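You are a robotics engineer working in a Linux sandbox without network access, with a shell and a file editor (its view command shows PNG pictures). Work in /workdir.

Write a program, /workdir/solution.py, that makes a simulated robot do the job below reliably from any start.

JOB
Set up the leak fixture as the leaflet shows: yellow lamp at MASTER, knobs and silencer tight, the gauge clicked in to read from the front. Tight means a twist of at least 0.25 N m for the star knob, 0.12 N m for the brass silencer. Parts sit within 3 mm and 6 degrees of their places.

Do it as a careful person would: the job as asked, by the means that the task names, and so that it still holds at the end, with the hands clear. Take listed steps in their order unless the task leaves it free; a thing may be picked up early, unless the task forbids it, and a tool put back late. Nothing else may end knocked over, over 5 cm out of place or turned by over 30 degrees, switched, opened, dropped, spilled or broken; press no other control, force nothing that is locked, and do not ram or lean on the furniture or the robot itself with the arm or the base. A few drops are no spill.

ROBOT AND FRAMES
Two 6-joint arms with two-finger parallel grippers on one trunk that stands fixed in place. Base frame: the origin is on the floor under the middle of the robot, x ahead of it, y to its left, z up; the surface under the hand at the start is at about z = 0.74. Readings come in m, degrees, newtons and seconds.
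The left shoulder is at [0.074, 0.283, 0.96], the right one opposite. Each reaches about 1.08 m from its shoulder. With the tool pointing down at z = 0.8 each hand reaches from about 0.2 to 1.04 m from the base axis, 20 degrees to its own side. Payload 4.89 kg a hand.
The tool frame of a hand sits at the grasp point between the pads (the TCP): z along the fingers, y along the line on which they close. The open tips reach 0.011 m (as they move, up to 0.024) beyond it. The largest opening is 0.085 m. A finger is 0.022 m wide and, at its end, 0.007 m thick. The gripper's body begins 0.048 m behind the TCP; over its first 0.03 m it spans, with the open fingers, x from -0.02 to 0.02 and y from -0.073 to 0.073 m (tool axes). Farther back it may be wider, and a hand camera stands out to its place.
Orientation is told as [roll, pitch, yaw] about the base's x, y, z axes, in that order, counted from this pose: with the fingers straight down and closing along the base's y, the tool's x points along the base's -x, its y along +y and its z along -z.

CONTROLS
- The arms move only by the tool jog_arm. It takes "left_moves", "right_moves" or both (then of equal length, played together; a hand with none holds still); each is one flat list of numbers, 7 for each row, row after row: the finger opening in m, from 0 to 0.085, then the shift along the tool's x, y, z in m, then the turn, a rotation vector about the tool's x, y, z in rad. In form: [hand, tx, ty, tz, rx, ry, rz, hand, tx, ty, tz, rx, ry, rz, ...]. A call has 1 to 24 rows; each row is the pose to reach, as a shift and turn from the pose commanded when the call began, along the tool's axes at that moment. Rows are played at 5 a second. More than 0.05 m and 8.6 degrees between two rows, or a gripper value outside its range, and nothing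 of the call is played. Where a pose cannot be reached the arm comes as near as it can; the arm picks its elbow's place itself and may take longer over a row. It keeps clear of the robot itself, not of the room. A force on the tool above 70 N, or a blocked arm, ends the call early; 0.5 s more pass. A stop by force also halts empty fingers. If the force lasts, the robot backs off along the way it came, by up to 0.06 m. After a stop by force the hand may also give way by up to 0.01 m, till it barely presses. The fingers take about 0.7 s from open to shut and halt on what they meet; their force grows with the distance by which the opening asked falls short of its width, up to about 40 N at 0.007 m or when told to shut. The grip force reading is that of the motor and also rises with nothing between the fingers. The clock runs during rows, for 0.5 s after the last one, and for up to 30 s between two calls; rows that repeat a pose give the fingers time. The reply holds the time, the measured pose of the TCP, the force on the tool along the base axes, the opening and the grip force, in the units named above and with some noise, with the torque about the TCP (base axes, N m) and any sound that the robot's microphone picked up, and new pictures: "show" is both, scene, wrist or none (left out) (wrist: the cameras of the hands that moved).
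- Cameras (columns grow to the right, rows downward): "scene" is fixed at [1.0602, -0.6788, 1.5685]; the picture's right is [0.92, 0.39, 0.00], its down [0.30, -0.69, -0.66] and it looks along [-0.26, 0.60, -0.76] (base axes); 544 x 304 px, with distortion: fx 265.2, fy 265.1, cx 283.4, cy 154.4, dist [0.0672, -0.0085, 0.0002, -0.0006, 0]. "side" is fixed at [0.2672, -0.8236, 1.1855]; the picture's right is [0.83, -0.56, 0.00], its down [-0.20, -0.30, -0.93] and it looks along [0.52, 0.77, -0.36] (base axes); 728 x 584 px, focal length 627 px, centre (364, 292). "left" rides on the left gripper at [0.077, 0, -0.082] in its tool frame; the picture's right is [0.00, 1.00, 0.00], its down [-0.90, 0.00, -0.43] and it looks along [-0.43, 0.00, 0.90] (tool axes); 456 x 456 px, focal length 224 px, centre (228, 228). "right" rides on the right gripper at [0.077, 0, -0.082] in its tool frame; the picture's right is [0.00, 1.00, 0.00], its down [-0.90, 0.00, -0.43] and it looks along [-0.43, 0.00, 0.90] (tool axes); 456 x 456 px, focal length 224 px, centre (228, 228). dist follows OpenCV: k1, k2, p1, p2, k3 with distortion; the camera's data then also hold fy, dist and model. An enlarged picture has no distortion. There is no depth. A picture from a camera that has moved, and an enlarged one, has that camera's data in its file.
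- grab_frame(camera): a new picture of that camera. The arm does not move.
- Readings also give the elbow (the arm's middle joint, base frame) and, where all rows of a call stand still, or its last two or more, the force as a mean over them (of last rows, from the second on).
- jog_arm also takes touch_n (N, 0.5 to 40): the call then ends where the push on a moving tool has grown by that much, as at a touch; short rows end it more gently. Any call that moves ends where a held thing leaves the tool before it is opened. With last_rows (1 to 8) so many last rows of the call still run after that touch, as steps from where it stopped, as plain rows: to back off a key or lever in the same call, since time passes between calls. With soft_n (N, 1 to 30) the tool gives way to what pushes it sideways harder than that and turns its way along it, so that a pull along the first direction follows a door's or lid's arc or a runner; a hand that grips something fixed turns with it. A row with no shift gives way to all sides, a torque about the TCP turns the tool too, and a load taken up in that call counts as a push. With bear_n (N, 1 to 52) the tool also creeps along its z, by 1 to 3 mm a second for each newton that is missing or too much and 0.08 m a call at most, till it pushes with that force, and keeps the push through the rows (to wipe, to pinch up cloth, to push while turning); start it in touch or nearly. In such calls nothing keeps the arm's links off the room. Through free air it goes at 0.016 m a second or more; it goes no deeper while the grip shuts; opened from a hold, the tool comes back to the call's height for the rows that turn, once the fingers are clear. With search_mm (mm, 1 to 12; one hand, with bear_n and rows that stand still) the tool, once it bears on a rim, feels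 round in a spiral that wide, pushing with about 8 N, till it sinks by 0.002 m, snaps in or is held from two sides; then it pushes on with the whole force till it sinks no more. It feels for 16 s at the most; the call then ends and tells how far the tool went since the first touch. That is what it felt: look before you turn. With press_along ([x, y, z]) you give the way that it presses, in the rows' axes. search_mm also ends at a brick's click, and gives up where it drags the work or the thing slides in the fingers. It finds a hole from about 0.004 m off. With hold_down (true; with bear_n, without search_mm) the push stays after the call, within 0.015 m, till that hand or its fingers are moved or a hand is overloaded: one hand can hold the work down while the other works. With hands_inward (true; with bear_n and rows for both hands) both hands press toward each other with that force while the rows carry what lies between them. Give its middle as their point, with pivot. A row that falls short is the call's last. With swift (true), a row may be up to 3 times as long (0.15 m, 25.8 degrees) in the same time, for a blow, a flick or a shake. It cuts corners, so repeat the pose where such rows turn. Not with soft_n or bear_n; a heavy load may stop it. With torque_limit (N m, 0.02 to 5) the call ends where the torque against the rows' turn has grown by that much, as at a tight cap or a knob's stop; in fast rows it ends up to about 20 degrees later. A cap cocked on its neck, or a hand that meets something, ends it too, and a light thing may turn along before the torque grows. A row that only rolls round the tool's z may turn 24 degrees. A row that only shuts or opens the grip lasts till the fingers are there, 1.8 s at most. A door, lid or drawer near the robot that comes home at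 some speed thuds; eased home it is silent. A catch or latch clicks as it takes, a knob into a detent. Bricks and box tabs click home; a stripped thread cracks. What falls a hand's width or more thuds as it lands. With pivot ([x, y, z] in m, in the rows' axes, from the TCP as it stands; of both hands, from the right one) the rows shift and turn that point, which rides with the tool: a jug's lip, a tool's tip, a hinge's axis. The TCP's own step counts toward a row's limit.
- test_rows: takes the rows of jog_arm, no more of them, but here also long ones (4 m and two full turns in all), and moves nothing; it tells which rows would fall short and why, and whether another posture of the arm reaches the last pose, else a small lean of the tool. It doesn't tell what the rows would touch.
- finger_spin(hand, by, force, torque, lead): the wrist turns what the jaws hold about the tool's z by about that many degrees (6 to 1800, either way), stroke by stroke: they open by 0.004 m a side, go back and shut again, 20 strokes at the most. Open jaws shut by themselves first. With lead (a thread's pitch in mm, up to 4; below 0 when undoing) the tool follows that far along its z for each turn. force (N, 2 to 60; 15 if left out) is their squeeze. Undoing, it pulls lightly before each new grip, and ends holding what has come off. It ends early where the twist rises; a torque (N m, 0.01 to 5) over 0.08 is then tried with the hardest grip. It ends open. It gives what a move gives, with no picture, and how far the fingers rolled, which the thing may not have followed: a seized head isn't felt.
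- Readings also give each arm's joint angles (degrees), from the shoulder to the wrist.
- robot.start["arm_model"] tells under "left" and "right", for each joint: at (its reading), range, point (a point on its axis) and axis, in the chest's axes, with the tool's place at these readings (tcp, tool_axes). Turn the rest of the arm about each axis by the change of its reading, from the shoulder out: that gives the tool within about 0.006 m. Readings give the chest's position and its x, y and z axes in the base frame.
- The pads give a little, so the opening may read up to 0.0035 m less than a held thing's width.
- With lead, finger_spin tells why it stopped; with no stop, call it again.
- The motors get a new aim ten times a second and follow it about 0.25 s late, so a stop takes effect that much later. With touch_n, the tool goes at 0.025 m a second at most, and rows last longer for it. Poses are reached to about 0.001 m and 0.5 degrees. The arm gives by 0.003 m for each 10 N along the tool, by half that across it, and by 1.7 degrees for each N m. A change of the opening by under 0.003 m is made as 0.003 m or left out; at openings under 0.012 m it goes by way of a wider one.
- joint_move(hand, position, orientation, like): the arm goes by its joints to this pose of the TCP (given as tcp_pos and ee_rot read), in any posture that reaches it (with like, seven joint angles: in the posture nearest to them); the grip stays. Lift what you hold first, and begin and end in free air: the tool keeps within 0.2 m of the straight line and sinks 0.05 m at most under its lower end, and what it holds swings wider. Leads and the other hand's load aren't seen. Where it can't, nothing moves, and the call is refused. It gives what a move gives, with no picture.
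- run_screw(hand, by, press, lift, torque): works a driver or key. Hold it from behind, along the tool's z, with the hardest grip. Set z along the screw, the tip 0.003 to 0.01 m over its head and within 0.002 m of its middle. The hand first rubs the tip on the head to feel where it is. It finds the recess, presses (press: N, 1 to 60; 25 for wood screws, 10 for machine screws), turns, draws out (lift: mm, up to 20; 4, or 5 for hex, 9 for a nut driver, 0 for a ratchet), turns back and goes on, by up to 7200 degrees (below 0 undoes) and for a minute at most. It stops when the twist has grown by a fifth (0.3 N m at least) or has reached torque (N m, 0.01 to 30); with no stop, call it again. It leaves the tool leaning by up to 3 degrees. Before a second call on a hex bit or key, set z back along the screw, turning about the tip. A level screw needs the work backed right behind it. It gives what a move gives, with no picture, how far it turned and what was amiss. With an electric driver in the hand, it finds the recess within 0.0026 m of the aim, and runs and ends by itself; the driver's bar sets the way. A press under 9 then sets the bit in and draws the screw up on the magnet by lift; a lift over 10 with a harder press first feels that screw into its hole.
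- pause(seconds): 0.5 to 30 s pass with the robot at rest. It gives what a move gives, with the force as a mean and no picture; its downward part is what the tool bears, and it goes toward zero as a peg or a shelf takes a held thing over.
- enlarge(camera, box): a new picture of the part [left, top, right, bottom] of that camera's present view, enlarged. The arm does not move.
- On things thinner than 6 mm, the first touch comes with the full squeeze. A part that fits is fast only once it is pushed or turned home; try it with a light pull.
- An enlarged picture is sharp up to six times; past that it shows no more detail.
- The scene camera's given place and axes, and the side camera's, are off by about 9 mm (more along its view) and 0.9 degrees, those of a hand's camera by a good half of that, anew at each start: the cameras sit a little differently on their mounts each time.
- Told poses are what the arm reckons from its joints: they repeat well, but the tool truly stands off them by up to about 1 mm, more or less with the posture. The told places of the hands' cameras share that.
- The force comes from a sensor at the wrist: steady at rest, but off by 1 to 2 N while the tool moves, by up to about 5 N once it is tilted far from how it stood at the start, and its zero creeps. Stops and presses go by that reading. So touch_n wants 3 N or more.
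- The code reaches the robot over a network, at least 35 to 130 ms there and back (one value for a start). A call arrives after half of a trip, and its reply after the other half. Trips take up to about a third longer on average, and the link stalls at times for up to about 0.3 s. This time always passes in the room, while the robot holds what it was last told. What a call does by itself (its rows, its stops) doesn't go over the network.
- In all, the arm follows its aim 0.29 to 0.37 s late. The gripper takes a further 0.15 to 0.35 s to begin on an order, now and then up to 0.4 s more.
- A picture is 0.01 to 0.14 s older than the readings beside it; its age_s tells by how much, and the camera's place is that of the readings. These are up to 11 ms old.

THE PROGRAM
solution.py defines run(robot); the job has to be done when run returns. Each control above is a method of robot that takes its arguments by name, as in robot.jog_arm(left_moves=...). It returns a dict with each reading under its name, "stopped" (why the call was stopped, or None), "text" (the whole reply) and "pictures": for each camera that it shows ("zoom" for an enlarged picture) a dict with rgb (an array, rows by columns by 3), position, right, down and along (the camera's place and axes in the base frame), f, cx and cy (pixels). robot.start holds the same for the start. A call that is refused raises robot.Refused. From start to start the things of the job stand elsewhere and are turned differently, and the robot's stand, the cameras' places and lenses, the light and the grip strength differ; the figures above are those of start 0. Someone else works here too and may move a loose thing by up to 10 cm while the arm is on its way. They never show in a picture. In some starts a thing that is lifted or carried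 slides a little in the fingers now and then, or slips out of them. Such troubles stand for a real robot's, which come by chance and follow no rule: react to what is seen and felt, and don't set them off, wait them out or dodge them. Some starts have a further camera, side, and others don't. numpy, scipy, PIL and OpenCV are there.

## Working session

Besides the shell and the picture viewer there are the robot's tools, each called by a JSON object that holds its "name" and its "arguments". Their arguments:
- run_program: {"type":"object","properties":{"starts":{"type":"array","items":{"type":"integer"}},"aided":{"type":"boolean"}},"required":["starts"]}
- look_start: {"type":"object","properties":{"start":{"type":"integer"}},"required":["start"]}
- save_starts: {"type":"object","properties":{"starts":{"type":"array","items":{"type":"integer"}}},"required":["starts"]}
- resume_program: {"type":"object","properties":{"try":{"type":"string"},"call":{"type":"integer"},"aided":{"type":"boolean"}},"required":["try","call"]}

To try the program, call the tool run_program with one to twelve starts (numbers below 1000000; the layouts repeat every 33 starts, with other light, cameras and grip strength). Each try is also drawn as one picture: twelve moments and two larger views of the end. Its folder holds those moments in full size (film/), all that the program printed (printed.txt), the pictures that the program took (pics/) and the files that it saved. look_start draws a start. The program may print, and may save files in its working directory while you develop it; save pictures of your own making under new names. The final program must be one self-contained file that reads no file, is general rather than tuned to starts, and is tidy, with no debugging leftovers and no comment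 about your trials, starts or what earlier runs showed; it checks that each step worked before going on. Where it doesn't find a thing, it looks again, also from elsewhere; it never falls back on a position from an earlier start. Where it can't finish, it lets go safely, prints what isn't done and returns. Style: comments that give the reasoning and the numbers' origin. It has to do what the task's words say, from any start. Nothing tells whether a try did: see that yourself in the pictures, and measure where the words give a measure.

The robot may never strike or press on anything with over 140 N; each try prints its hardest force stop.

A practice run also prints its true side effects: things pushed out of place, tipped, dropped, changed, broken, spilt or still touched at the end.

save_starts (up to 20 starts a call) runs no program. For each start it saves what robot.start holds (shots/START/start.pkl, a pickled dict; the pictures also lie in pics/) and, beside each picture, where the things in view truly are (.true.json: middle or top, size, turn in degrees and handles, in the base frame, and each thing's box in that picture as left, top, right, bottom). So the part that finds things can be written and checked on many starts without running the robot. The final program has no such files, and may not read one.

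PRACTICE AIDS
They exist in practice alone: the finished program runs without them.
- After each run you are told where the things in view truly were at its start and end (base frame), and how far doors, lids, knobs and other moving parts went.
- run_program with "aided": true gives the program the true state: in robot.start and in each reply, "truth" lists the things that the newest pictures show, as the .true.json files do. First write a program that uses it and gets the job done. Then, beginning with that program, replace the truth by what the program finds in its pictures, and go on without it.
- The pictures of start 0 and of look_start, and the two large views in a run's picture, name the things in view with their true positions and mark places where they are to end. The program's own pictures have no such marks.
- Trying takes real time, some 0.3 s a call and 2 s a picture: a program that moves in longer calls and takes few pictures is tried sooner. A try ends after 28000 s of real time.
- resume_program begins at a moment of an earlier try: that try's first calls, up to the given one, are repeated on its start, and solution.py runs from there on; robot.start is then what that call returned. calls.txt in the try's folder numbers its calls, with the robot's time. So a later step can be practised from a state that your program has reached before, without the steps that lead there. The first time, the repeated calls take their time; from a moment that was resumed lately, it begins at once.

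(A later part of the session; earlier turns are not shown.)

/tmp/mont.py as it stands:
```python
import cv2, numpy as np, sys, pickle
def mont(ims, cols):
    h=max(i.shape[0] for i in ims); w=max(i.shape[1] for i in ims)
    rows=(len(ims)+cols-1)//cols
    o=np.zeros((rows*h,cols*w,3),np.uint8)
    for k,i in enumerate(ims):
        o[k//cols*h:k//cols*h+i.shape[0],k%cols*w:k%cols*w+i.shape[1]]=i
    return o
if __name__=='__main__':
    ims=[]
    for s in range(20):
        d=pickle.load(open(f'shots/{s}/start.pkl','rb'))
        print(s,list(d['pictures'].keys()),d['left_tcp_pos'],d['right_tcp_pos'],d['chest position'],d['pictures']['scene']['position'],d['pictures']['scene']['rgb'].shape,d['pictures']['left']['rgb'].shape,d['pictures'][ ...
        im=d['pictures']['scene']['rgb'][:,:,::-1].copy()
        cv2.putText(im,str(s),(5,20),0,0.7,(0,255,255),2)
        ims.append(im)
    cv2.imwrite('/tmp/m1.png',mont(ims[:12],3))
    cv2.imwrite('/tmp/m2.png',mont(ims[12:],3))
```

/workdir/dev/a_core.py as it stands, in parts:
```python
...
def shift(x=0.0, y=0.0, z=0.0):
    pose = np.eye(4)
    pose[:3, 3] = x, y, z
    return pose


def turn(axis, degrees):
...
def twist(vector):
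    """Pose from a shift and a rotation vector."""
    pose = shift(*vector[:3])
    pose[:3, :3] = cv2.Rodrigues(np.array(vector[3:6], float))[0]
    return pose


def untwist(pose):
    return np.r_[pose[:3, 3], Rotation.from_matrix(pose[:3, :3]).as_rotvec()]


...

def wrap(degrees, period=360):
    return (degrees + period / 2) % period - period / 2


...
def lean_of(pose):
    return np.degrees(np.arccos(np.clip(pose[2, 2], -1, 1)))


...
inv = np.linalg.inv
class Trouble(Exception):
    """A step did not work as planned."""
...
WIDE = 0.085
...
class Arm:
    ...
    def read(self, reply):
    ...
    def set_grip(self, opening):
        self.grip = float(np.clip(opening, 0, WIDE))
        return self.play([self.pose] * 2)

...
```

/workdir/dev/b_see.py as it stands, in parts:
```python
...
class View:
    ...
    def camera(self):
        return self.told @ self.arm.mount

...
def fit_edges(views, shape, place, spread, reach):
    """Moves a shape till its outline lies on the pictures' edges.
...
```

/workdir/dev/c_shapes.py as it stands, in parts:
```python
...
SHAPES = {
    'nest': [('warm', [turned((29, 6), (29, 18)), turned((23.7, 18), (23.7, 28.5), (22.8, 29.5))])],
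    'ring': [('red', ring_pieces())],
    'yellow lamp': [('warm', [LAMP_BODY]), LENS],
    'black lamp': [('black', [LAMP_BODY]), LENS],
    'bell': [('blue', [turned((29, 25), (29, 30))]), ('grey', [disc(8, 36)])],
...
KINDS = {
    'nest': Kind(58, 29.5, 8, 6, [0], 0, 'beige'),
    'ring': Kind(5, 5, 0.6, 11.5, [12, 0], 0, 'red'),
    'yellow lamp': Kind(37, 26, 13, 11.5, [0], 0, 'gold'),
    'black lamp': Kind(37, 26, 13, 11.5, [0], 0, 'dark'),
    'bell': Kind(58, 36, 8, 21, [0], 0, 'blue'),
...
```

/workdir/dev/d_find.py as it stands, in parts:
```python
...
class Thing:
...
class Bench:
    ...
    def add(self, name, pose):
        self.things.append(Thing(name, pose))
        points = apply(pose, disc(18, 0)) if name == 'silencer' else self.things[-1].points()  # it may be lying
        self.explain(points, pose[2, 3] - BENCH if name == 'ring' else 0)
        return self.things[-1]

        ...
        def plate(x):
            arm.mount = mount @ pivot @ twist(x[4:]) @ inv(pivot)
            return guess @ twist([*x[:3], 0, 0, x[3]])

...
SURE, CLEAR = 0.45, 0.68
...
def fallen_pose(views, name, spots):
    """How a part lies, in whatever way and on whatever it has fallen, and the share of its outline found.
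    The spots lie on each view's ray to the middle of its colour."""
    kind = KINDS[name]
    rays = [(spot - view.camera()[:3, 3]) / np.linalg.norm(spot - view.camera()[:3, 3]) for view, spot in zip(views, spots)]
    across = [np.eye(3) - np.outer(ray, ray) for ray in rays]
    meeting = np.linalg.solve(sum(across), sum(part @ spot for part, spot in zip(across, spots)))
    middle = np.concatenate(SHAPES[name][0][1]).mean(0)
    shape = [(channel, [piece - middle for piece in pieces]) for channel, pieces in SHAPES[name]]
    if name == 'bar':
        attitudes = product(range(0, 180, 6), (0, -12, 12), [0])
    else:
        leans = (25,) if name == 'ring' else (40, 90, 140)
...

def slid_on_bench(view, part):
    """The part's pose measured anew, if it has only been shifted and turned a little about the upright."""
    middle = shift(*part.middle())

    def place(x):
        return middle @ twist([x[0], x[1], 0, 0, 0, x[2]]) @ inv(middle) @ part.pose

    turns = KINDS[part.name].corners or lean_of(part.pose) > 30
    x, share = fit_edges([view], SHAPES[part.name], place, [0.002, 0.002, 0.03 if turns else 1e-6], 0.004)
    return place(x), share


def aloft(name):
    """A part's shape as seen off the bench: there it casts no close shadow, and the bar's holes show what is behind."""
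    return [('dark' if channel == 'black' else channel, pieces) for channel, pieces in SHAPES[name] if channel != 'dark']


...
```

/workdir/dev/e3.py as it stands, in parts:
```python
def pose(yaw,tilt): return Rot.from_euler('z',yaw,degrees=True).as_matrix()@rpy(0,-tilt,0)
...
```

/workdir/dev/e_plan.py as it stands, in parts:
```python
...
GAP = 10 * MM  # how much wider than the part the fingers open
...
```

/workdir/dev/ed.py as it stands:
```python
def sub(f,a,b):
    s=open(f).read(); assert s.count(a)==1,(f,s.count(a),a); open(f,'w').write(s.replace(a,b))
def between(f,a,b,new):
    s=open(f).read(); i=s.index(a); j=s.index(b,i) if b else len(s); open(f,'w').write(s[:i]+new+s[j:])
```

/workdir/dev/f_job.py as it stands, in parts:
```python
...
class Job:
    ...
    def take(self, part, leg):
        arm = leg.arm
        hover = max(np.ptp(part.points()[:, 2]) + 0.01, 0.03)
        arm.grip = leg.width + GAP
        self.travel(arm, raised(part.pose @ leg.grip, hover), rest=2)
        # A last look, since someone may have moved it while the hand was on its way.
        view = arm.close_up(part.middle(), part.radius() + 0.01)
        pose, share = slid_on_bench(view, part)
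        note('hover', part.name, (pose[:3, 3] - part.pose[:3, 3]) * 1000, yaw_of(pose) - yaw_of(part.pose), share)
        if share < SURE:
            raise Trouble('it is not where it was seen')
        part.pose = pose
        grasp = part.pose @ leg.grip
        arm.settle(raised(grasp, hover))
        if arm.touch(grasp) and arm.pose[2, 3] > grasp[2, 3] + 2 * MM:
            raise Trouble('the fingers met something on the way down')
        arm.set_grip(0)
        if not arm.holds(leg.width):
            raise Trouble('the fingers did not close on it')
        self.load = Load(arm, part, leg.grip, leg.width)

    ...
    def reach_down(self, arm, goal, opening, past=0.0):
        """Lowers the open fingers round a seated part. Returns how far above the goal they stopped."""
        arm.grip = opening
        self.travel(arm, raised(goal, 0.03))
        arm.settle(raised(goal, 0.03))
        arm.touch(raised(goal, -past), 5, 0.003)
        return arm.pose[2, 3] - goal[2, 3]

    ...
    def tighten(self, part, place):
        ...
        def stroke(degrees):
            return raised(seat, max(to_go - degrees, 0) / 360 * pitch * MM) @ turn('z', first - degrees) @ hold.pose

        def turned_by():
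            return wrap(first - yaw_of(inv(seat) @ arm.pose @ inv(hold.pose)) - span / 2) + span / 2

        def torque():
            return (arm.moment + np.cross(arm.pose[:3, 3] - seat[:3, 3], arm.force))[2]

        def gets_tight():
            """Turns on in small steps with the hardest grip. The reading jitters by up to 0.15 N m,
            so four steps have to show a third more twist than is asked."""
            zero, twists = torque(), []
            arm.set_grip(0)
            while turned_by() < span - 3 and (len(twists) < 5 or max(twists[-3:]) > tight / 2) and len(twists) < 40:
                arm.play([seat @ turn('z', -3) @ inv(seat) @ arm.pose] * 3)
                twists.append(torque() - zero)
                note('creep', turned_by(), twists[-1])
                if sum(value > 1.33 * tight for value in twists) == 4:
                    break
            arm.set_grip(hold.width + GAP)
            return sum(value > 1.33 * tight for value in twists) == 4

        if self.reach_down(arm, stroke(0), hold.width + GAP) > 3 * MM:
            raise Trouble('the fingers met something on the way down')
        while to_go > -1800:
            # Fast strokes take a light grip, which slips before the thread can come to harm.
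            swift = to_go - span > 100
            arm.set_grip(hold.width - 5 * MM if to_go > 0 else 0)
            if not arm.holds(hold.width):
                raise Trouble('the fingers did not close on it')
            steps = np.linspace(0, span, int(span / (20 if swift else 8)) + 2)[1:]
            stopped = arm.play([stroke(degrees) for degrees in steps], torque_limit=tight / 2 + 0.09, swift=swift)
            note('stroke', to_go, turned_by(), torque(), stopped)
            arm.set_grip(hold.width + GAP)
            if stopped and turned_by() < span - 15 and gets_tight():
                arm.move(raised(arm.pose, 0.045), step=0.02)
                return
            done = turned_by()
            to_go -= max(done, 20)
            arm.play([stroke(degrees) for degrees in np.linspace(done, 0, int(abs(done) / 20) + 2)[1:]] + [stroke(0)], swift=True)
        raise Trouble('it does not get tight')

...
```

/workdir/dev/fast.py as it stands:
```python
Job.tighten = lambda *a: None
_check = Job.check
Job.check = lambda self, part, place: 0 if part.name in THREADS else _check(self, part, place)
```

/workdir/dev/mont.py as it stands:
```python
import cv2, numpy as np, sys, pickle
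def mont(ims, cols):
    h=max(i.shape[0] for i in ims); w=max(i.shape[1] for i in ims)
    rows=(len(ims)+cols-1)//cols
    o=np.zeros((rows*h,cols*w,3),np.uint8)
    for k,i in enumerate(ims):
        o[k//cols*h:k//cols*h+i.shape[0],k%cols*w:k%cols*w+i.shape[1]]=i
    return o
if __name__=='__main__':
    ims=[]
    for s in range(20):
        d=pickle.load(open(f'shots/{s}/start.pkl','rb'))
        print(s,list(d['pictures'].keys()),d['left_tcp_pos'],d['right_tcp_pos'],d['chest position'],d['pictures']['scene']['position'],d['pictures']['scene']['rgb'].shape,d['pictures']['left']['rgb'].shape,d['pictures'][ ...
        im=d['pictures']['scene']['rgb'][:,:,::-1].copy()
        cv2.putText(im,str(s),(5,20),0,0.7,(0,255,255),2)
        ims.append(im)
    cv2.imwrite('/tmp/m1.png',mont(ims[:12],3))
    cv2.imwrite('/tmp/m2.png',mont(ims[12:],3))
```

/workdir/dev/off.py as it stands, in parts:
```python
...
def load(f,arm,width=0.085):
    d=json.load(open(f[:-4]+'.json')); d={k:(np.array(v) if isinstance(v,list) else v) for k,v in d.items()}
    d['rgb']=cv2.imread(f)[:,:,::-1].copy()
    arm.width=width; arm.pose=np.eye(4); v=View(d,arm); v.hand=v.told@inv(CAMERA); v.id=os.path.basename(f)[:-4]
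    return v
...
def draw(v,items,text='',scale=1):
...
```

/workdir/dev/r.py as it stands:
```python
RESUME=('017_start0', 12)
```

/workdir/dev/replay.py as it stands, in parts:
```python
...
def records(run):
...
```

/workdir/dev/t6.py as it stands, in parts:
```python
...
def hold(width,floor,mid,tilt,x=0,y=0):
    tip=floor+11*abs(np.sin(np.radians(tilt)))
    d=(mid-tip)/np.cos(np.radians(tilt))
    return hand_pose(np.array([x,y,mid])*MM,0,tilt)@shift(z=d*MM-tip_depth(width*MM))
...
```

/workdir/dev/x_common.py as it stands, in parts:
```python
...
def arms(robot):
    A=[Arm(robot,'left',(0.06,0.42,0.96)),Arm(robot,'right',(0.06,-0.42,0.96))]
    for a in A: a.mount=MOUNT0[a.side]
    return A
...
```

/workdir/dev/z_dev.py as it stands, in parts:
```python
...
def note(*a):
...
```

```bash
cd /workdir; for r in runs/020_*; do dev/odd $r | awk '/creep/{printf "%s@%s ", $4, $3; c=1; next} {if(c)print ""; c=0; print}' | grep -v "PROBE\|plate "; grep "stroke.*stopped" $r/printed.txt | cut -c1-50; done
```

```text
#### runs/020_start15
   [210.2] right p=[ 693.1 -285.4  801.6] w=0.0 gf=21.3 F=[ 0.3  0.8 -0.7] M=[-0.04 -0.03 -0.06] stop=stopped in row 8 (right hand): the held thing left the tool; the commanded pose is now the heard=N
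ring: stopped in row 8 (right hand): the held thing left the tool; the commanded pose is now the measured one
[213.4] holds 0.00 5.00 22.40
[220.2] moved ring [ 0.6983 -0.3125  0.74  ] [ 0.704 -0.358  0.752] 0.20 1.09
[222.6] inspect ring [ 0.704 -0.358  0.752] [ 0.707  -0.3602  0.74  ] -0.00 0.00 0.49 | truth-believed [ 2.  -2.  -5.5] yaw -115.0 tilt 13
[225.7] hunt ring [ 0.704 -0.358  0.765] [ 0.708 -0.362  0.765]
[243.0] hover ring [ 1.2 -0.3  0. ] 0.00 0.59 | truth-believed [-0.4 -0.1  1.9] yaw -115.0 tilt 13
   [276.1] right p=[893.8 -50.9 829.3] w=50.0 gf=0.1 F=[ 0.4  0.  -0.6] M=[0.02 0.04 0.  ] stop=stopped in row 3 (right hand): the held thing left the tool; the commanded pose is now the heard=None
   [369.6] left p=[784.7 117.3 796.7] w=15.7 gf=18.2 F=[-3.1 -1.9  5.1] M=[ 0.04 -0.06  0.05] stop=stopped in row 9 (left hand): the held thing left the tool; the commanded pose is now the  heard=None
bell: stopped in row 9 (left hand): the held thing left the tool; the commanded pose is now the measured one
[373.8] holds 15.70 58.00 26.80
[406.9] in hand bell [ 0.6 -0.1 -3.2] 1.16 1.00 3.11 | truth-believed [ 1.1  0.  -2.2] yaw 167.0 tilt 1
   [470.7] right p=[ 562.4 -280.4  786.7] w=0.0 gf=21.4 F=[ 0.   0.8 -0.6] M=[-0.1  -0.02  0.  ] stop=stopped in row 7 (right hand): the held thing left the tool; the commanded pose is now the heard=N
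[470.7] holds 0.00 28.00 21.40
bar: it slipped out of the fingers
[475.0] holds 0.00 28.00 21.90
[502.2] in hand bar [ 1.4  0.1 -0.6] 0.20 0.88 1.62 | truth-believed [0.  0.9 1.2] yaw -90.0 tilt 0
   [515.4] right p=[ 889.5 -101.5  839.5] w=28.1 gf=26.9 F=[-0.52 -0.61  4.69] M=[-0.09  0.05 -0.01] stop=stopped in row 4 (right hand): it sank and bears again, or is held from two sides; the com hea
   [544.9] right p=[790.4 -60.4 794.4] w=0.0 gf=21.6 F=[ 0.   0.6 -0.2] M=[-0.07 -0.02 -0.02] stop=stopped in row 23 (right hand): the held thing left the tool; the commanded pose is now th heard=None
knob: stopped in row 23 (right hand): the held thing left the tool; the commanded pose is now the measured one
[547.7] holds 0.00 37.00 22.10
[565.7] moved knob [ 0.7909 -0.0602  0.74  ] [ 0.78 -0.1   0.74] 0.05 1.03
[600.8] turning left 30.00 42 132
0.11@30.75 0.07@33.55 0.27@36.40 0.27@39.55 0.53@42.15 0.41@45.35 0.64@48.11 0.53@51.11 
   [775.0] right p=[ 888.8 -212.5  869.2] w=35.6 gf=26.6 F=[ 1.03 -1.09  7.67] M=[-0.07 -0.04  0.02] stop=stopped in row 4 (right hand): it sank and bears again, or is held from two sides; the com hea
[785.1] turning right 0.00 90 168
0.16@80.10 -0.02@82.90 -0.02@85.90 0.04@89.00 0.34@91.80 0.26@94.60 0.36@97.60 0.39@100.50 0.39@103.60 
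[933.9] in hand gauge [-0.1  0.   0.2] 0.20 0.75 0.14 | truth-believed [0.8 2.9 0.4] yaw -86.0 tilt 1
   [943.4] left p=[890.   74.5 816.3] w=41.6 gf=26.6 F=[-1.43 -2.13  5.78] M=[-0.06 -0.09  0.01] stop=stopped in row 4 (left hand): it sank and bears again, or is held from two sides; the comm heard=N
[973.1] inspect silencer [0.904 0.13  0.754] [0.9034 0.132  0.74  ] 29.84 0.00 0.33 | truth-believed [  7.   3. -22.] yaw 0.0 tilt 90
[978.1] hunt silencer [0.904 0.13  0.765] [0.906 0.132 0.765]
[986.9] examine silencer [0.9 0.1 0.8] -0.24 90.32 0.78 [array([0.908, 0.128, 0.765]), array([0.908, 0.134, 0.765])] | truth-believed [ 0.   1.  -1.6] yaw 0.0 tilt 90
[986.9] leg 27.49 left -90.25 7.30 True
[993.8] hover silencer [-1.4  0.8  0. ] 0.09 0.71 | truth-believed [ 0.   1.  -1.6] yaw 0.0 tilt 90
   [1002.8] left p=[910.1 134.5 790.1] w=25.2 gf=1.4 F=[-0.4  0.2  0.2] M=[-0.03 -0.07 -0.01] stop=stopped in row 7 (left hand): the held thing left the tool; the commanded pose is now the  heard=None
[1002.8] holds 25.20 38.00 1.40
silencer: it slipped out of the fingers
[1005.5] holds 0.00 38.00 21.50
[1011.0] inspect silencer [0.91   0.1327 0.74  ] [0.906  0.1351 0.74  ] 39.98 0.00 0.32 | truth-believed [ 0.  -2.7 -8. ] yaw -90.0 tilt 90
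[1016.2] hunt silencer [0.91   0.1327 0.765 ] [0.904 0.13  0.765]
[1025.0] examine silencer [0.9 0.1 0.8] 0.27 90.15 0.78 [array([0.906, 0.126, 0.765]), array([0.906, 0.132, 0.765])] | truth-believed [ 0.1  0.6 -2. ] yaw -90.0 tilt 90
[1025.0] leg 27.72 left -89.71 7.89 True
[1032.5] hover silencer [-0.9  1.6  0. ] -0.08 0.80 | truth-believed [ 0.1  0.6 -2. ] yaw -90.0 tilt 90
[1048.7] in hand silencer [ 0.1  0.2 -3.7] 90.24 0.89 0.82 | truth-believed [ 0.1  0.6 -3.8] yaw 0.0 tilt 90
[1068.2] hunt silencer [ 0.6603 -0.0001  0.765 ] [0.656 0.006 0.765]
[1085.3] examine silencer [ 0.7 -0.   0.8] 88.73 84.46 0.65 [array([0.656, 0.   , 0.765]), array([0.656, 0.008, 0.765])] | truth-believed [ 0.4  1.  -1.2] yaw 0.0 tilt 90
[1103.2] hover silencer [1.3 1.2 0. ] -0.42 0.75 | truth-believed [ 0.4  1.  -1.2] yaw 0.0 tilt 90
[1119.6] in hand silencer [ 1.2  4.4 -1.5] 1.60 0.93 1.40 | truth-believed [ 0.4  2.8 -0.2] yaw -50.0 tilt 8
[1121.7] in hand silencer [ 0.   0.2 -0.4] 0.68 0.93 0.58 | truth-believed [-0.1 -1.5  1.2] yaw -50.0 tilt 6
[1130.9] pull False 6.70
silencer: the thread did not take
[1174.8] in hand silencer [ 1.2  0.7 -0.6] 0.76 0.97 1.56 | truth-believed [ 1.  -0.7  0.4] yaw -17.0 tilt 0
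[1189.6] turning right 10.00 312 84
0.22@45.26 0.21@48.16 0.27@51.26 0.28@54.06 
The fixture is set up.
[712.2] stroke 28.60 28.50 -0.21 stopped in row 6 
[881.5] stroke 97.11 77.50 -0.18 stopped in row 12
[1287.3] stroke 52.39 43.08 -0.07 stopped in row 7
#### runs/020_start5
   [311.8] right p=[792.5  -1.  800.1] w=6.8 gf=1.6 F=[-0.9 -0.5 -0.2] M=[ 0.02 -0.14  0.02] stop=stopped in row 10 (right hand): the held thing left the tool; the commanded pose is now th heard=None
black lamp: stopped in row 10 (right hand): the held thing left the tool; the commanded pose is now the measured one
[315.1] holds 0.00 37.00 29.30
[321.9] moved black lamp [ 0.7931 -0.0001  0.74  ] [0.78 0.03 0.74] 0.02 1.20
[469.9] in hand bar [-0.4 -0.1 -3.3] 0.35 0.76 4.83 | truth-believed [ 0.2  1.5 -2.1] yaw 90.0 tilt 0
[472.0] in hand bar [-0.2 -0.2 -1.1] 0.38 0.76 2.48 | truth-believed [0.3 1.3 0.3] yaw 90.0 tilt 0
[474.2] in hand bar [0.4 1.8 1.5] 0.41 0.78 4.04 | truth-believed [0.4 2.  1.4] yaw 90.0 tilt 0
[485.9] check bar [ 0.8 -0.2 -1.4] [ 0.  -0.  -0.1] 0.57 0 0.99 | truth-believed [-0.3  0.4 -0.7] yaw 90.0 tilt 0
[529.3] turning left 0.00 72 168
0.25@85.22 0.37@88.32 0.18@91.12 0.56@93.92 0.20@96.92 0.25@99.82 0.38@102.62 0.38@105.82 
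[700.2] turning right 0.00 96 168
0.17@87.87 0.26@90.77 0.20@93.77 0.38@96.77 0.25@99.47 0.49@102.67 0.45@105.27 0.54@108.17 
[862.8] leg 14.14 left -2.43 10.00 True
[924.4] in hand silencer [-0.9  0.3 -2.4] 1.49 0.96 1.58 | truth-believed [ 0.1 -0.3 -0.5] yaw -36.0 tilt 1
[939.6] turning right 20.00 312 96
0.39@69.24 0.44@71.84 0.31@74.94 0.34@78.14 
The fixture is set up.
[636.3] stroke 98.03 83.12 -0.24 stopped in row 12
[793.9] stroke 98.66 85.57 -0.20 stopped in row 12
[1024.9] stroke 15.29 67.30 -0.20 stopped in row 1
#### runs/020_start6
[79.8] hover nest [-0.8  0.1  0. ] 0.00 0.08 | truth-believed [83.9 38.6  0.2] yaw -151.0 tilt 0
nest: it is not where it was seen
[85.6] moved nest [0.6391 0.2954 0.74  ] [0.722 0.334 0.74 ] -0.00 1.04
   [111.2] left p=[889.9  -5.7 802.7] w=46.7 gf=1.5 F=[0.87 0.05 0.61] M=[-0.04  0.18 -0.02] stop=stopped in row 16 (left hand): the held thing left the tool; the commanded pose is now the heard=None
nest: stopped in row 16 (left hand): the held thing left the tool; the commanded pose is now the measured one
[114.2] holds 46.70 58.00 35.90
[132.8] inspect nest [ 0.8902 -0.0055  0.74  ] [ 0.8897 -0.0053  0.74  ] -0.00 0.00 0.11 | truth-believed [-0.2  0.5 15.2] yaw 164.0 tilt 0
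[135.8] hunt nest [ 0.8902 -0.0055  0.765 ] [ 0.894 -0.004  0.765]
   [258.1] right p=[ 670.9 -214.5  801.4] w=0.0 gf=33.3 F=[ 0.  -0.4  0.6] M=[0.01 0.03 0.03] stop=stopped in row 13 (right hand): the held thing left the tool; the commanded pose is now th heard=None
ring: stopped in row 13 (right hand): the held thing left the tool; the commanded pose is now the measured one
[261.4] holds 0.00 5.00 33.10
[268.6] moved ring [ 0.6726 -0.1868  0.74  ] [ 0.668 -0.222  0.752] 0.13 1.04
[271.6] inspect ring [ 0.668 -0.222  0.752] [ 0.6707 -0.2226  0.74  ] -0.00 0.00 0.97 | truth-believed [  3.   -0.  -12.5] yaw -68.0 tilt 0
[521.5] in hand bar [-0.9 -0.2 -2.7] 0.24 0.66 3.85 | truth-believed [-0.1 -1.9 -2.7] yaw 90.0 tilt 0
   [534.1] right p=[890.  -50.7 844.6] w=28.1 gf=41.1 F=[-0.66  1.37  2.76] M=[-0.04  0.1   0.01] stop=stopped in row 4 (right hand): it sank and bears again, or is held from two sides; the com heard=
[582.8] turning left 10.00 54 156
0.17@38.51 0.32@41.28 0.40@44.25 0.36@46.93 0.56@49.91 0.65@52.68 
[755.1] turning right 0.00 90 168
0.08@113.08 0.09@115.98 0.16@118.78 0.24@121.78 0.31@124.88 0.40@127.58 0.50@130.37 0.49@133.17 0.65@136.27 
[919.9] in hand gauge [ 1.6 -0.5 -0.5] 0.37 0.77 1.76 | truth-believed [0.7 0.5 0.3] yaw -87.0 tilt 0
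[966.9] leg 13.02 left -2.44 0.00 True
[1033.3] in hand silencer [-1.3 -0.6 -0.6] 0.58 0.89 1.58 | truth-believed [ 0.2 -0.2  0.3] yaw 6.0 tilt 0
[1049.0] turning right 10.00 132 84
0.26@16.41 0.23@19.61 0.36@22.31 0.49@25.31 
The fixture is set up.
[695.2] stroke 51.32 36.31 -0.28 stopped in row 6 
[868.2] stroke -68.59 110.88 -0.23 stopped in row 
[1145.7] stroke -31.72 14.21 -0.17 stopped in row 
#### runs/020_start7
[169.7] hover ring [ 0.9 -0.6  0. ] 0.00 0.49 | truth-believed [-1.6 -0.8 -0.5] yaw -81.0 tilt 0
[211.7] hover ring [ 1.3 -0.3  0. ] -0.00 0.48 | truth-believed [-1.7 -0.9 -0.5] yaw -81.0 tilt 0
[430.9] in hand bar [-0.2 -0.4 -0.8] 0.84 0.60 3.80 | truth-believed [-0.4 -2.5  0.1] yaw -90.0 tilt 0
[487.3] turning left 10.00 54 156
0.24@93.82 0.20@96.52 0.35@99.62 0.26@102.34 0.47@105.36 0.44@108.18 0.49@110.88 
[668.7] turning right 0.00 90 168
0.03@82.12 0.24@85.02 0.02@88.02 0.23@91.02 0.19@93.82 0.46@97.02 0.42@99.82 0.41@102.82 0.21@106.02 0.17@109.02 0.44@111.62 
[819.7] in hand gauge [-1.1  1.  -0.1] 1.24 0.83 1.73 | truth-believed [-0.2  1.1 -0.4] yaw -90.0 tilt 1
   [831.7] left p=[890.  123.6 814.9] w=42.0 gf=28.2 F=[-2.84 -0.02  5.57] M=[-0.06  0.01  0.01] stop=stopped in row 4 (left hand): it sank and bears again, or is held from two sides; the comm heard=N
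[846.2] leg 12.65 left -4.91 0.00 True
[921.6] turning right 20.00 312 96
0.24@16.26 0.29@19.29 0.19@22.49 0.23@25.03 
The fixture is set up.
[600.3] stroke 49.94 91.82 -0.19 stopped in row 13
[767.7] stroke 97.09 80.22 -0.21 stopped in row 12
[1018.4] stroke -79.56 14.22 -0.15 stopped in row 
```

```bash
cd /workdir; cat dev/replay.py dev/off.py | head -80; grep -h " hover " runs/01[6-9]*/printed.txt runs/020*/printed.txt | sed 's/\[[^]]*\]//g' | awk '{print $2,$(NF-6)}' | sort | awk '{a[$1]=a[$1]" "$2} END{for(k in a) print k, a[k]}'
```

```text
"""pairs the close-ups of a run with its log lines"""
from off import *
import off,re
np.set_printoptions(suppress=True,linewidth=200,precision=1)
def records(run):
    D=f'/workdir/runs/{run}'
    S=pickle.load(open(sorted(glob.glob(D+'/state*.pkl'))[0],'rb'))
    A={}
    for side,(m,p,g) in zip(('left','right'),S['arms']): A[side]=FakeArm(side); A[side].mount,A[side].plate=m,p
    out=[]
    for f in sorted(glob.glob(D+'/fit*.pkl')):
        r=pickle.load(open(f,'rb')); v=View.__new__(View); vars(v).update(r['view']); v.rgb=np.float32(v.rgb); v.arm=A[r['side']]; v.layers={}; v.id=run[-3:]+'/'+os.path.basename(f)[3:-4]
        r['v']=v; out.append(types.SimpleNamespace(**r))
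    return out
def state(run,n):
    S=pickle.load(open(f'/workdir/runs/{run}/state{n}.pkl','rb')); arms=[]
    for side,(m,p,g) in zip(('left','right'),S['arms']):
        a=Arm.__new__(Arm); a.side=side; a.sign=1 if side=='left' else -1; a.base=np.array([.06,.42*a.sign,.96]); a.mount,a.plate,a.grip=m,p,g; arms.append(a)
    b=Bench.__new__(Bench); vars(b).update(S['bench']); b.things=[]
    for n,p,l in S['things']: b.things.append(Thing(n,p)); b.things[-1].loose=l
    return b,arms
def mapimg(h,sc=2):
    return cv2.resize(cv2.applyColorMap(np.uint8(np.clip((h-BENCH)*2500,0,255)),cv2.COLORMAP_TURBO)[::-1,::-1],None,fx=sc,fy=sc,interpolation=cv2.INTER_NEAREST)
"""offline helpers"""
import json,glob,os,sys,pickle,types
for f in ('a_core','b_see','c_shapes','d_find','e_plan'): exec(open('/workdir/dev/'+f+'.py').read())
from mont import mont
note=print
class FakeArm:
    def __init__(s,side,mount=None): s.side=side; s.mount=np.eye(4) if mount is None else twist(mount); s.width=0.085
def load(f,arm,width=0.085):
    d=json.load(open(f[:-4]+'.json')); d={k:(np.array(v) if isinstance(v,list) else v) for k,v in d.items()}
    d['rgb']=cv2.imread(f)[:,:,::-1].copy()
    arm.width=width; arm.pose=np.eye(4); v=View(d,arm); v.hand=v.told@inv(CAMERA); v.id=os.path.basename(f)[:-4]
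    return v
def loadrun(D,arms):
    V={};arm=None
    for f in sorted(glob.glob(D+'/pics/*.png')):
        b=os.path.basename(f)
        if b.startswith('000') or 'scene' in b or 'side' in b: continue
        if 'left' in b: arm='left'
        if 'right' in b: arm='right'
        V[int(b[:3])]=load(f,arms[arm])
    return V
def draw(v,items,text='',scale=1):
    im=np.uint8(v.rgb[:,:,::-1]).copy()
    e=cv2.Canny(v.unhidden()*255,50,100)>0; im[e]=(255,255,0)
    im=cv2.resize(im,None,fx=scale,fy=scale,interpolation=cv2.INTER_CUBIC)
    for pose,shape in items:
        for ch,P,N in outline(v,pose,shape):
            for a in v.project(apply(pose,P))*scale-.5: cv2.circle(im,tuple(np.round(a*8).astype(int)),7,(255,0,255),-1,cv2.LINE_AA,3)
    cv2.putText(im,getattr(v,'id','')+' '+text,(3,14),0,.45,(0,255,255))
    return im

def loadall(D,arms):
    V={'left':[],'right':[]}
    for f in sorted(glob.glob(D+'/pics/*.png')):
        for s in V:
            if s in os.path.basename(f): V[s].append(load(f,arms[s]))
    return V
def truth(k):
    T={}
    for f in glob.glob(f'/workdir/shots/{k%33}/pics/*.true.json'):
        for t in json.load(open(f))['things']: T[(t['name'],tuple(t['centre']))]=t
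    return list(T.values())
gauge  0.72 0.82 0.83 0.84 0.85 0.89 0.91 0.94 0.95 0.97
bell  0.90 0.91 0.92 0.92 0.92 0.92 0.92 0.92 0.93 0.93 0.93 0.93 0.93 0.93 0.94 0.94 0.95 0.95 0.95 0.96
yellow  0.65 0.79 0.83 0.86 0.86 0.91 0.92 0.94 0.97
ring  0.48 0.49 0.59 0.81 0.85 0.87 0.88 0.88 0.90 0.90 0.92 0.93 0.95 0.95 0.95 0.96 0.96 0.97 0.97 0.98 0.99 0.99 0.99
nest  0.00 0.08 0.88 0.88 0.90 0.90 0.91 0.92 0.93 0.94 0.94 0.95 0.95 0.95 0.96 0.96 0.96 0.97 0.98 0.99 1.00 1.00
knob  0.80 0.80 0.84 0.85 0.85 0.86 0.88 0.92 0.92 0.93 0.93 0.94 0.94 0.94 0.94 0.94 0.94 0.94 0.96 0.96 0.97 0.97
silencer  0.53 0.71 0.75 0.77 0.80 0.87 0.88 0.89 0.91 0.92 0.93 0.93 0.94 0.95 1.00 1.00 1.00 1.00 1.00
black  0.89 0.91 0.94 0.95 0.97 0.98 0.99 0.99 0.99 1.00
bar  0.71 0.92 0.93 0.94 0.97 0.98 0.98 0.98 0.99 0.99
```

```bash
cd /workdir/dev; cat mont.py; cat > t22.py <<'E'
from replay import *
ims=[]
for run in ('020_start7','020_start15','020_start6'):
    for r in records(run):
        if r.name=='ring' and r.what=='hover':
            part=Thing('ring',r.pose); pose,share=slid_on_bench(r.v,part)
            ims.append(cv2.resize(draw(r.v,[(pose,SHAPES['ring'])],f'{share:.2f}'),(400,400)))
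mont(ims[:8],4,'/tmp/a.png') if False else cv2.imwrite('/tmp/a.png',np.vstack([np.hstack((ims+[0*ims[0]]*8)[k:k+4]) for k in (0,4)]))
E
python3 t22.py
```

```text
import cv2, numpy as np, sys, pickle
def mont(ims, cols):
    h=max(i.shape[0] for i in ims); w=max(i.shape[1] for i in ims)
    rows=(len(ims)+cols-1)//cols
    o=np.zeros((rows*h,cols*w,3),np.uint8)
    for k,i in enumerate(ims):
        o[k//cols*h:k//cols*h+i.shape[0],k%cols*w:k%cols*w+i.shape[1]]=i
    return o
if __name__=='__main__':
    ims=[]
    for s in range(20):
        d=pickle.load(open(f'shots/{s}/start.pkl','rb'))
        print(s,list(d['pictures'].keys()),d['left_tcp_pos'],d['right_tcp_pos'],d['chest position'],d['pictures']['scene']['position'],d['pictures']['scene']['rgb'].shape,d['pictures']['left']['rgb'].shape,d['pictures']['left']['f'])
        im=d['pictures']['scene']['rgb'][:,:,::-1].copy()
        cv2.putText(im,str(s),(5,20),0,0.7,(0,255,255),2)
        ims.append(im)
    cv2.imwrite('/tmp/m1.png',mont(ims[:12],3))
    cv2.imwrite('/tmp/m2.png',mont(ims[12:],3))
```

View /tmp/a.png

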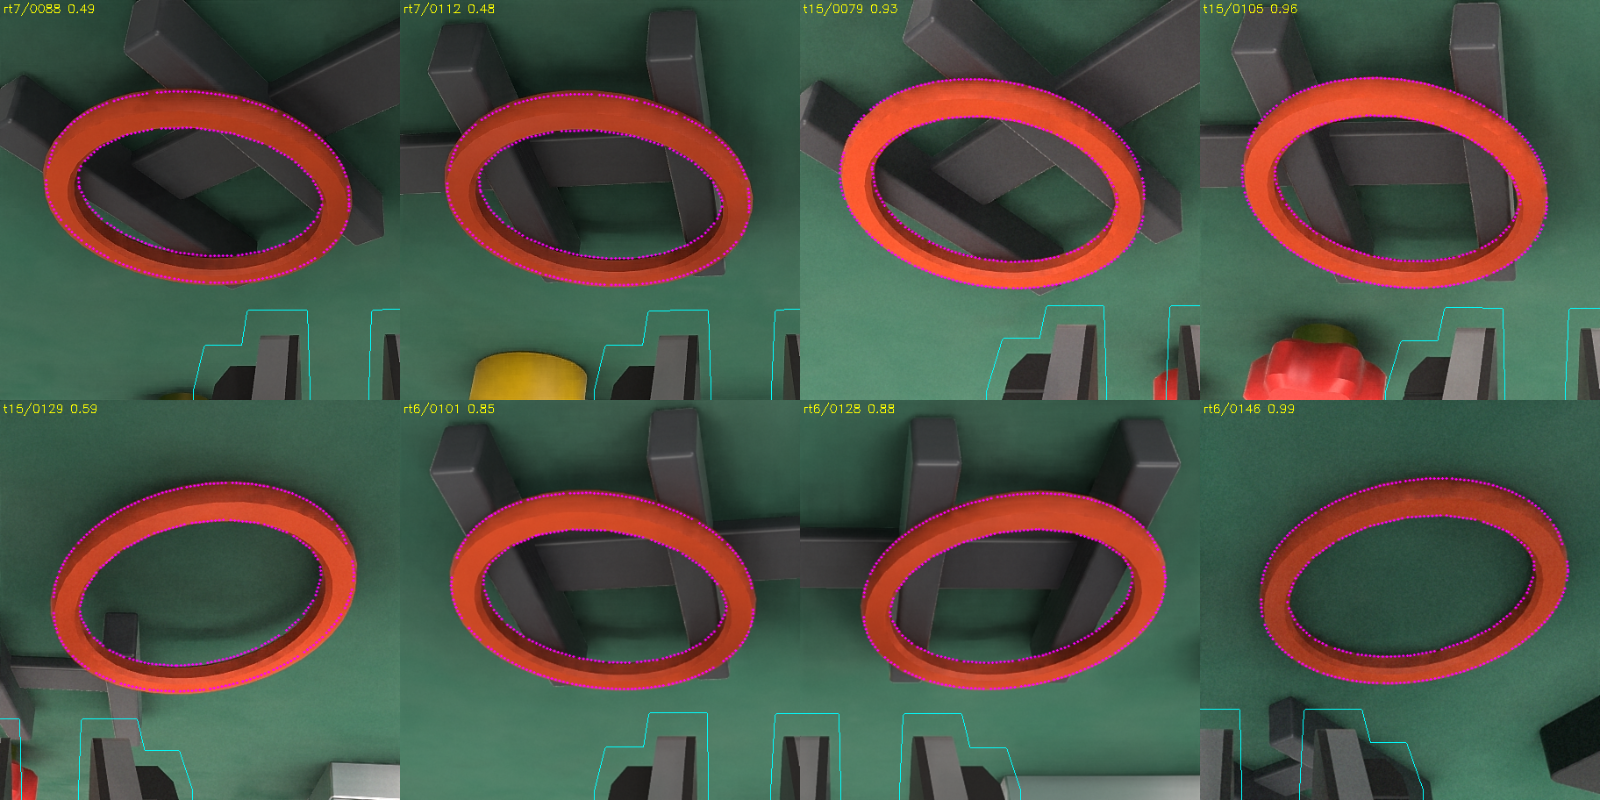

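```bash
cd /workdir/dev; python3 - <<'E'
from ed import *
f='d_find.py'
between(f,'def slid_on_bench','def aloft','''def slid_on_bench(view, part):
    """The part's pose measured anew, if it has only been shifted and turned a little about the upright.
    Its distance from the camera is let go by a millimetre or two for the fit, but not taken over."""
    middle, ray = shift(*part.middle()), unit(part.middle() - view.camera()[:3, 3])

    def place(x):
        return shift(*ray * x[3]) @ middle @ twist([x[0], x[1], 0, 0, 0, x[2]]) @ inv(middle) @ part.pose

    turns = KINDS[part.name].corners or lean_of(part.pose) > 30
    x, share = fit_edges([view], SHAPES[part.name], place, [0.002, 0.002, 0.03 if turns else 1e-6, 0.001], 0.004)
    return place([*x[:3], 0]), share


''')
sub(f,"rays = [(spot - view.camera()[:3, 3]) / np.linalg.norm(spot - view.camera()[:3, 3]) for view, spot in zip(views, spots)]","rays = [unit(spot - view.camera()[:3, 3]) for view, spot in zip(views, spots)]")
sub('a_core.py','def wrap(','''def unit(vector):
    return vector / np.linalg.norm(vector)


def wrap(''')
f='f_job.py'
sub(f,'''        if share < SURE:
            raise Trouble('it is not where it was seen')''','''        if share < 0.3:  # the bare bench gives 0.1 at the most
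            raise Trouble('it is not where it was seen')''')
sub(f,"so four steps have","so six steps have")
between(f,"            zero, twists = torque(), []","        if self.reach_down(arm, stroke(0)",'''            zero, twists, high = torque(), [], 0
            arm.set_grip(0)
            while high < 6 and turned_by() < span - 3 and len(twists) < 40:
                arm.play([seat @ turn('z', -3) @ inv(seat) @ arm.pose] * 3)
                twists.append(torque() - zero)
                note('creep', turned_by(), twists[-1])
                high += twists[-1] > 1.33 * tight
                if len(twists) > 5 and max(twists[-6:]) < tight / 2:
                    break  # it still turns freely
            arm.set_grip(hold.width + GAP)
            return high == 6

''')
sub(f,"turned_by() < span - 15 and","turned_by() < span - 24 and")
E
python3 t22.py; cat > drop.py <<'E'
import random
DROP = dict(p=0.8, lo=0.45, names=None)
_play = Arm.play; _travel = Job.travel; DONE = set(); PENDING = [None]
def travel(self, arm, goal, rest=1):
    key = self.n
    if self.load and self.load.arm is arm and key not in DONE and goal[0, 3] > 0.75:
        DONE.add(key)
        rnd = random.Random(f'{key} {self.arms[0].plate[1, 3]:.3f} {SEED}')
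        if rnd.random() < DROP['p'] and (DROP['names'] is None or self.load.part.name in DROP['names']):
            PENDING[0] = (arm, rnd.uniform(DROP['lo'], 1), self.load.width)
    return _travel(self, arm, goal, rest)
def play(self, poses, **options):
    if PENDING[0] and PENDING[0][0] is self:
        _, u, width = PENDING[0]; PENDING[0] = None
        k = max(int(u * (len(poses) - 4)) - 2, 0); head = poses[:max(k - 8, 0)]
        if head and (stopped := _play(self, head)): return stopped
        origin = head[-1] if head else self.pose
        tail = list(enumerate(poses))[len(head):k + 4]
        rows = [float(v) for i, pose in tail for v in (self.grip if i < k else min(width + 0.012, WIDE), *untwist(inv(origin) @ pose))]
        self.read(self.robot.jog_arm(**{self.side + '_moves': rows}))
        self.set_grip(0)
        print('DROPPED at', np.round(self.pose[:3, 3], 3), round(u, 2))
        return 'dropped on purpose'
    return _play(self, poses, **options)
Arm.play, Job.travel = play, travel
SEED = 1
E
cat fast.py drop.py > r.py; ./mk r.py; python3 - <<'E'
import sys; sys.argv=['']
from replay import *
import collections
for run in ('020_start7','020_start15'):
    print([round(slid_on_bench(r.v,Thing(r.name,r.pose))[1],2) for r in records(run) if r.what=='hover'])
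E
```

```text
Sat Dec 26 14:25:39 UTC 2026
[np.float64(0.97), np.float64(0.97), np.float64(0.96), np.float64(0.89), np.float64(0.89), np.float64(0.96), np.float64(0.94), np.float64(0.93), np.float64(0.98), np.float64(0.85), np.float64(0.96), np.float64(0.9), np.float64(1.0), np.float64(0.94)]
[np.float64(0.99), np.float64(1.0), np.float64(0.98), np.float64(0.99), np.float64(0.99), np.float64(0.97), np.float64(0.98), np.float64(0.93), np.float64(0.96), np.float64(0.9), np.float64(0.98), np.float64(0.98), np.float64(0.93), np.float64(0.88), np.float64(0.94), np.float64(0.72), np.float64(0.67), np.float64(0.84), np.float64(0.78), np.float64(1.0)]
```

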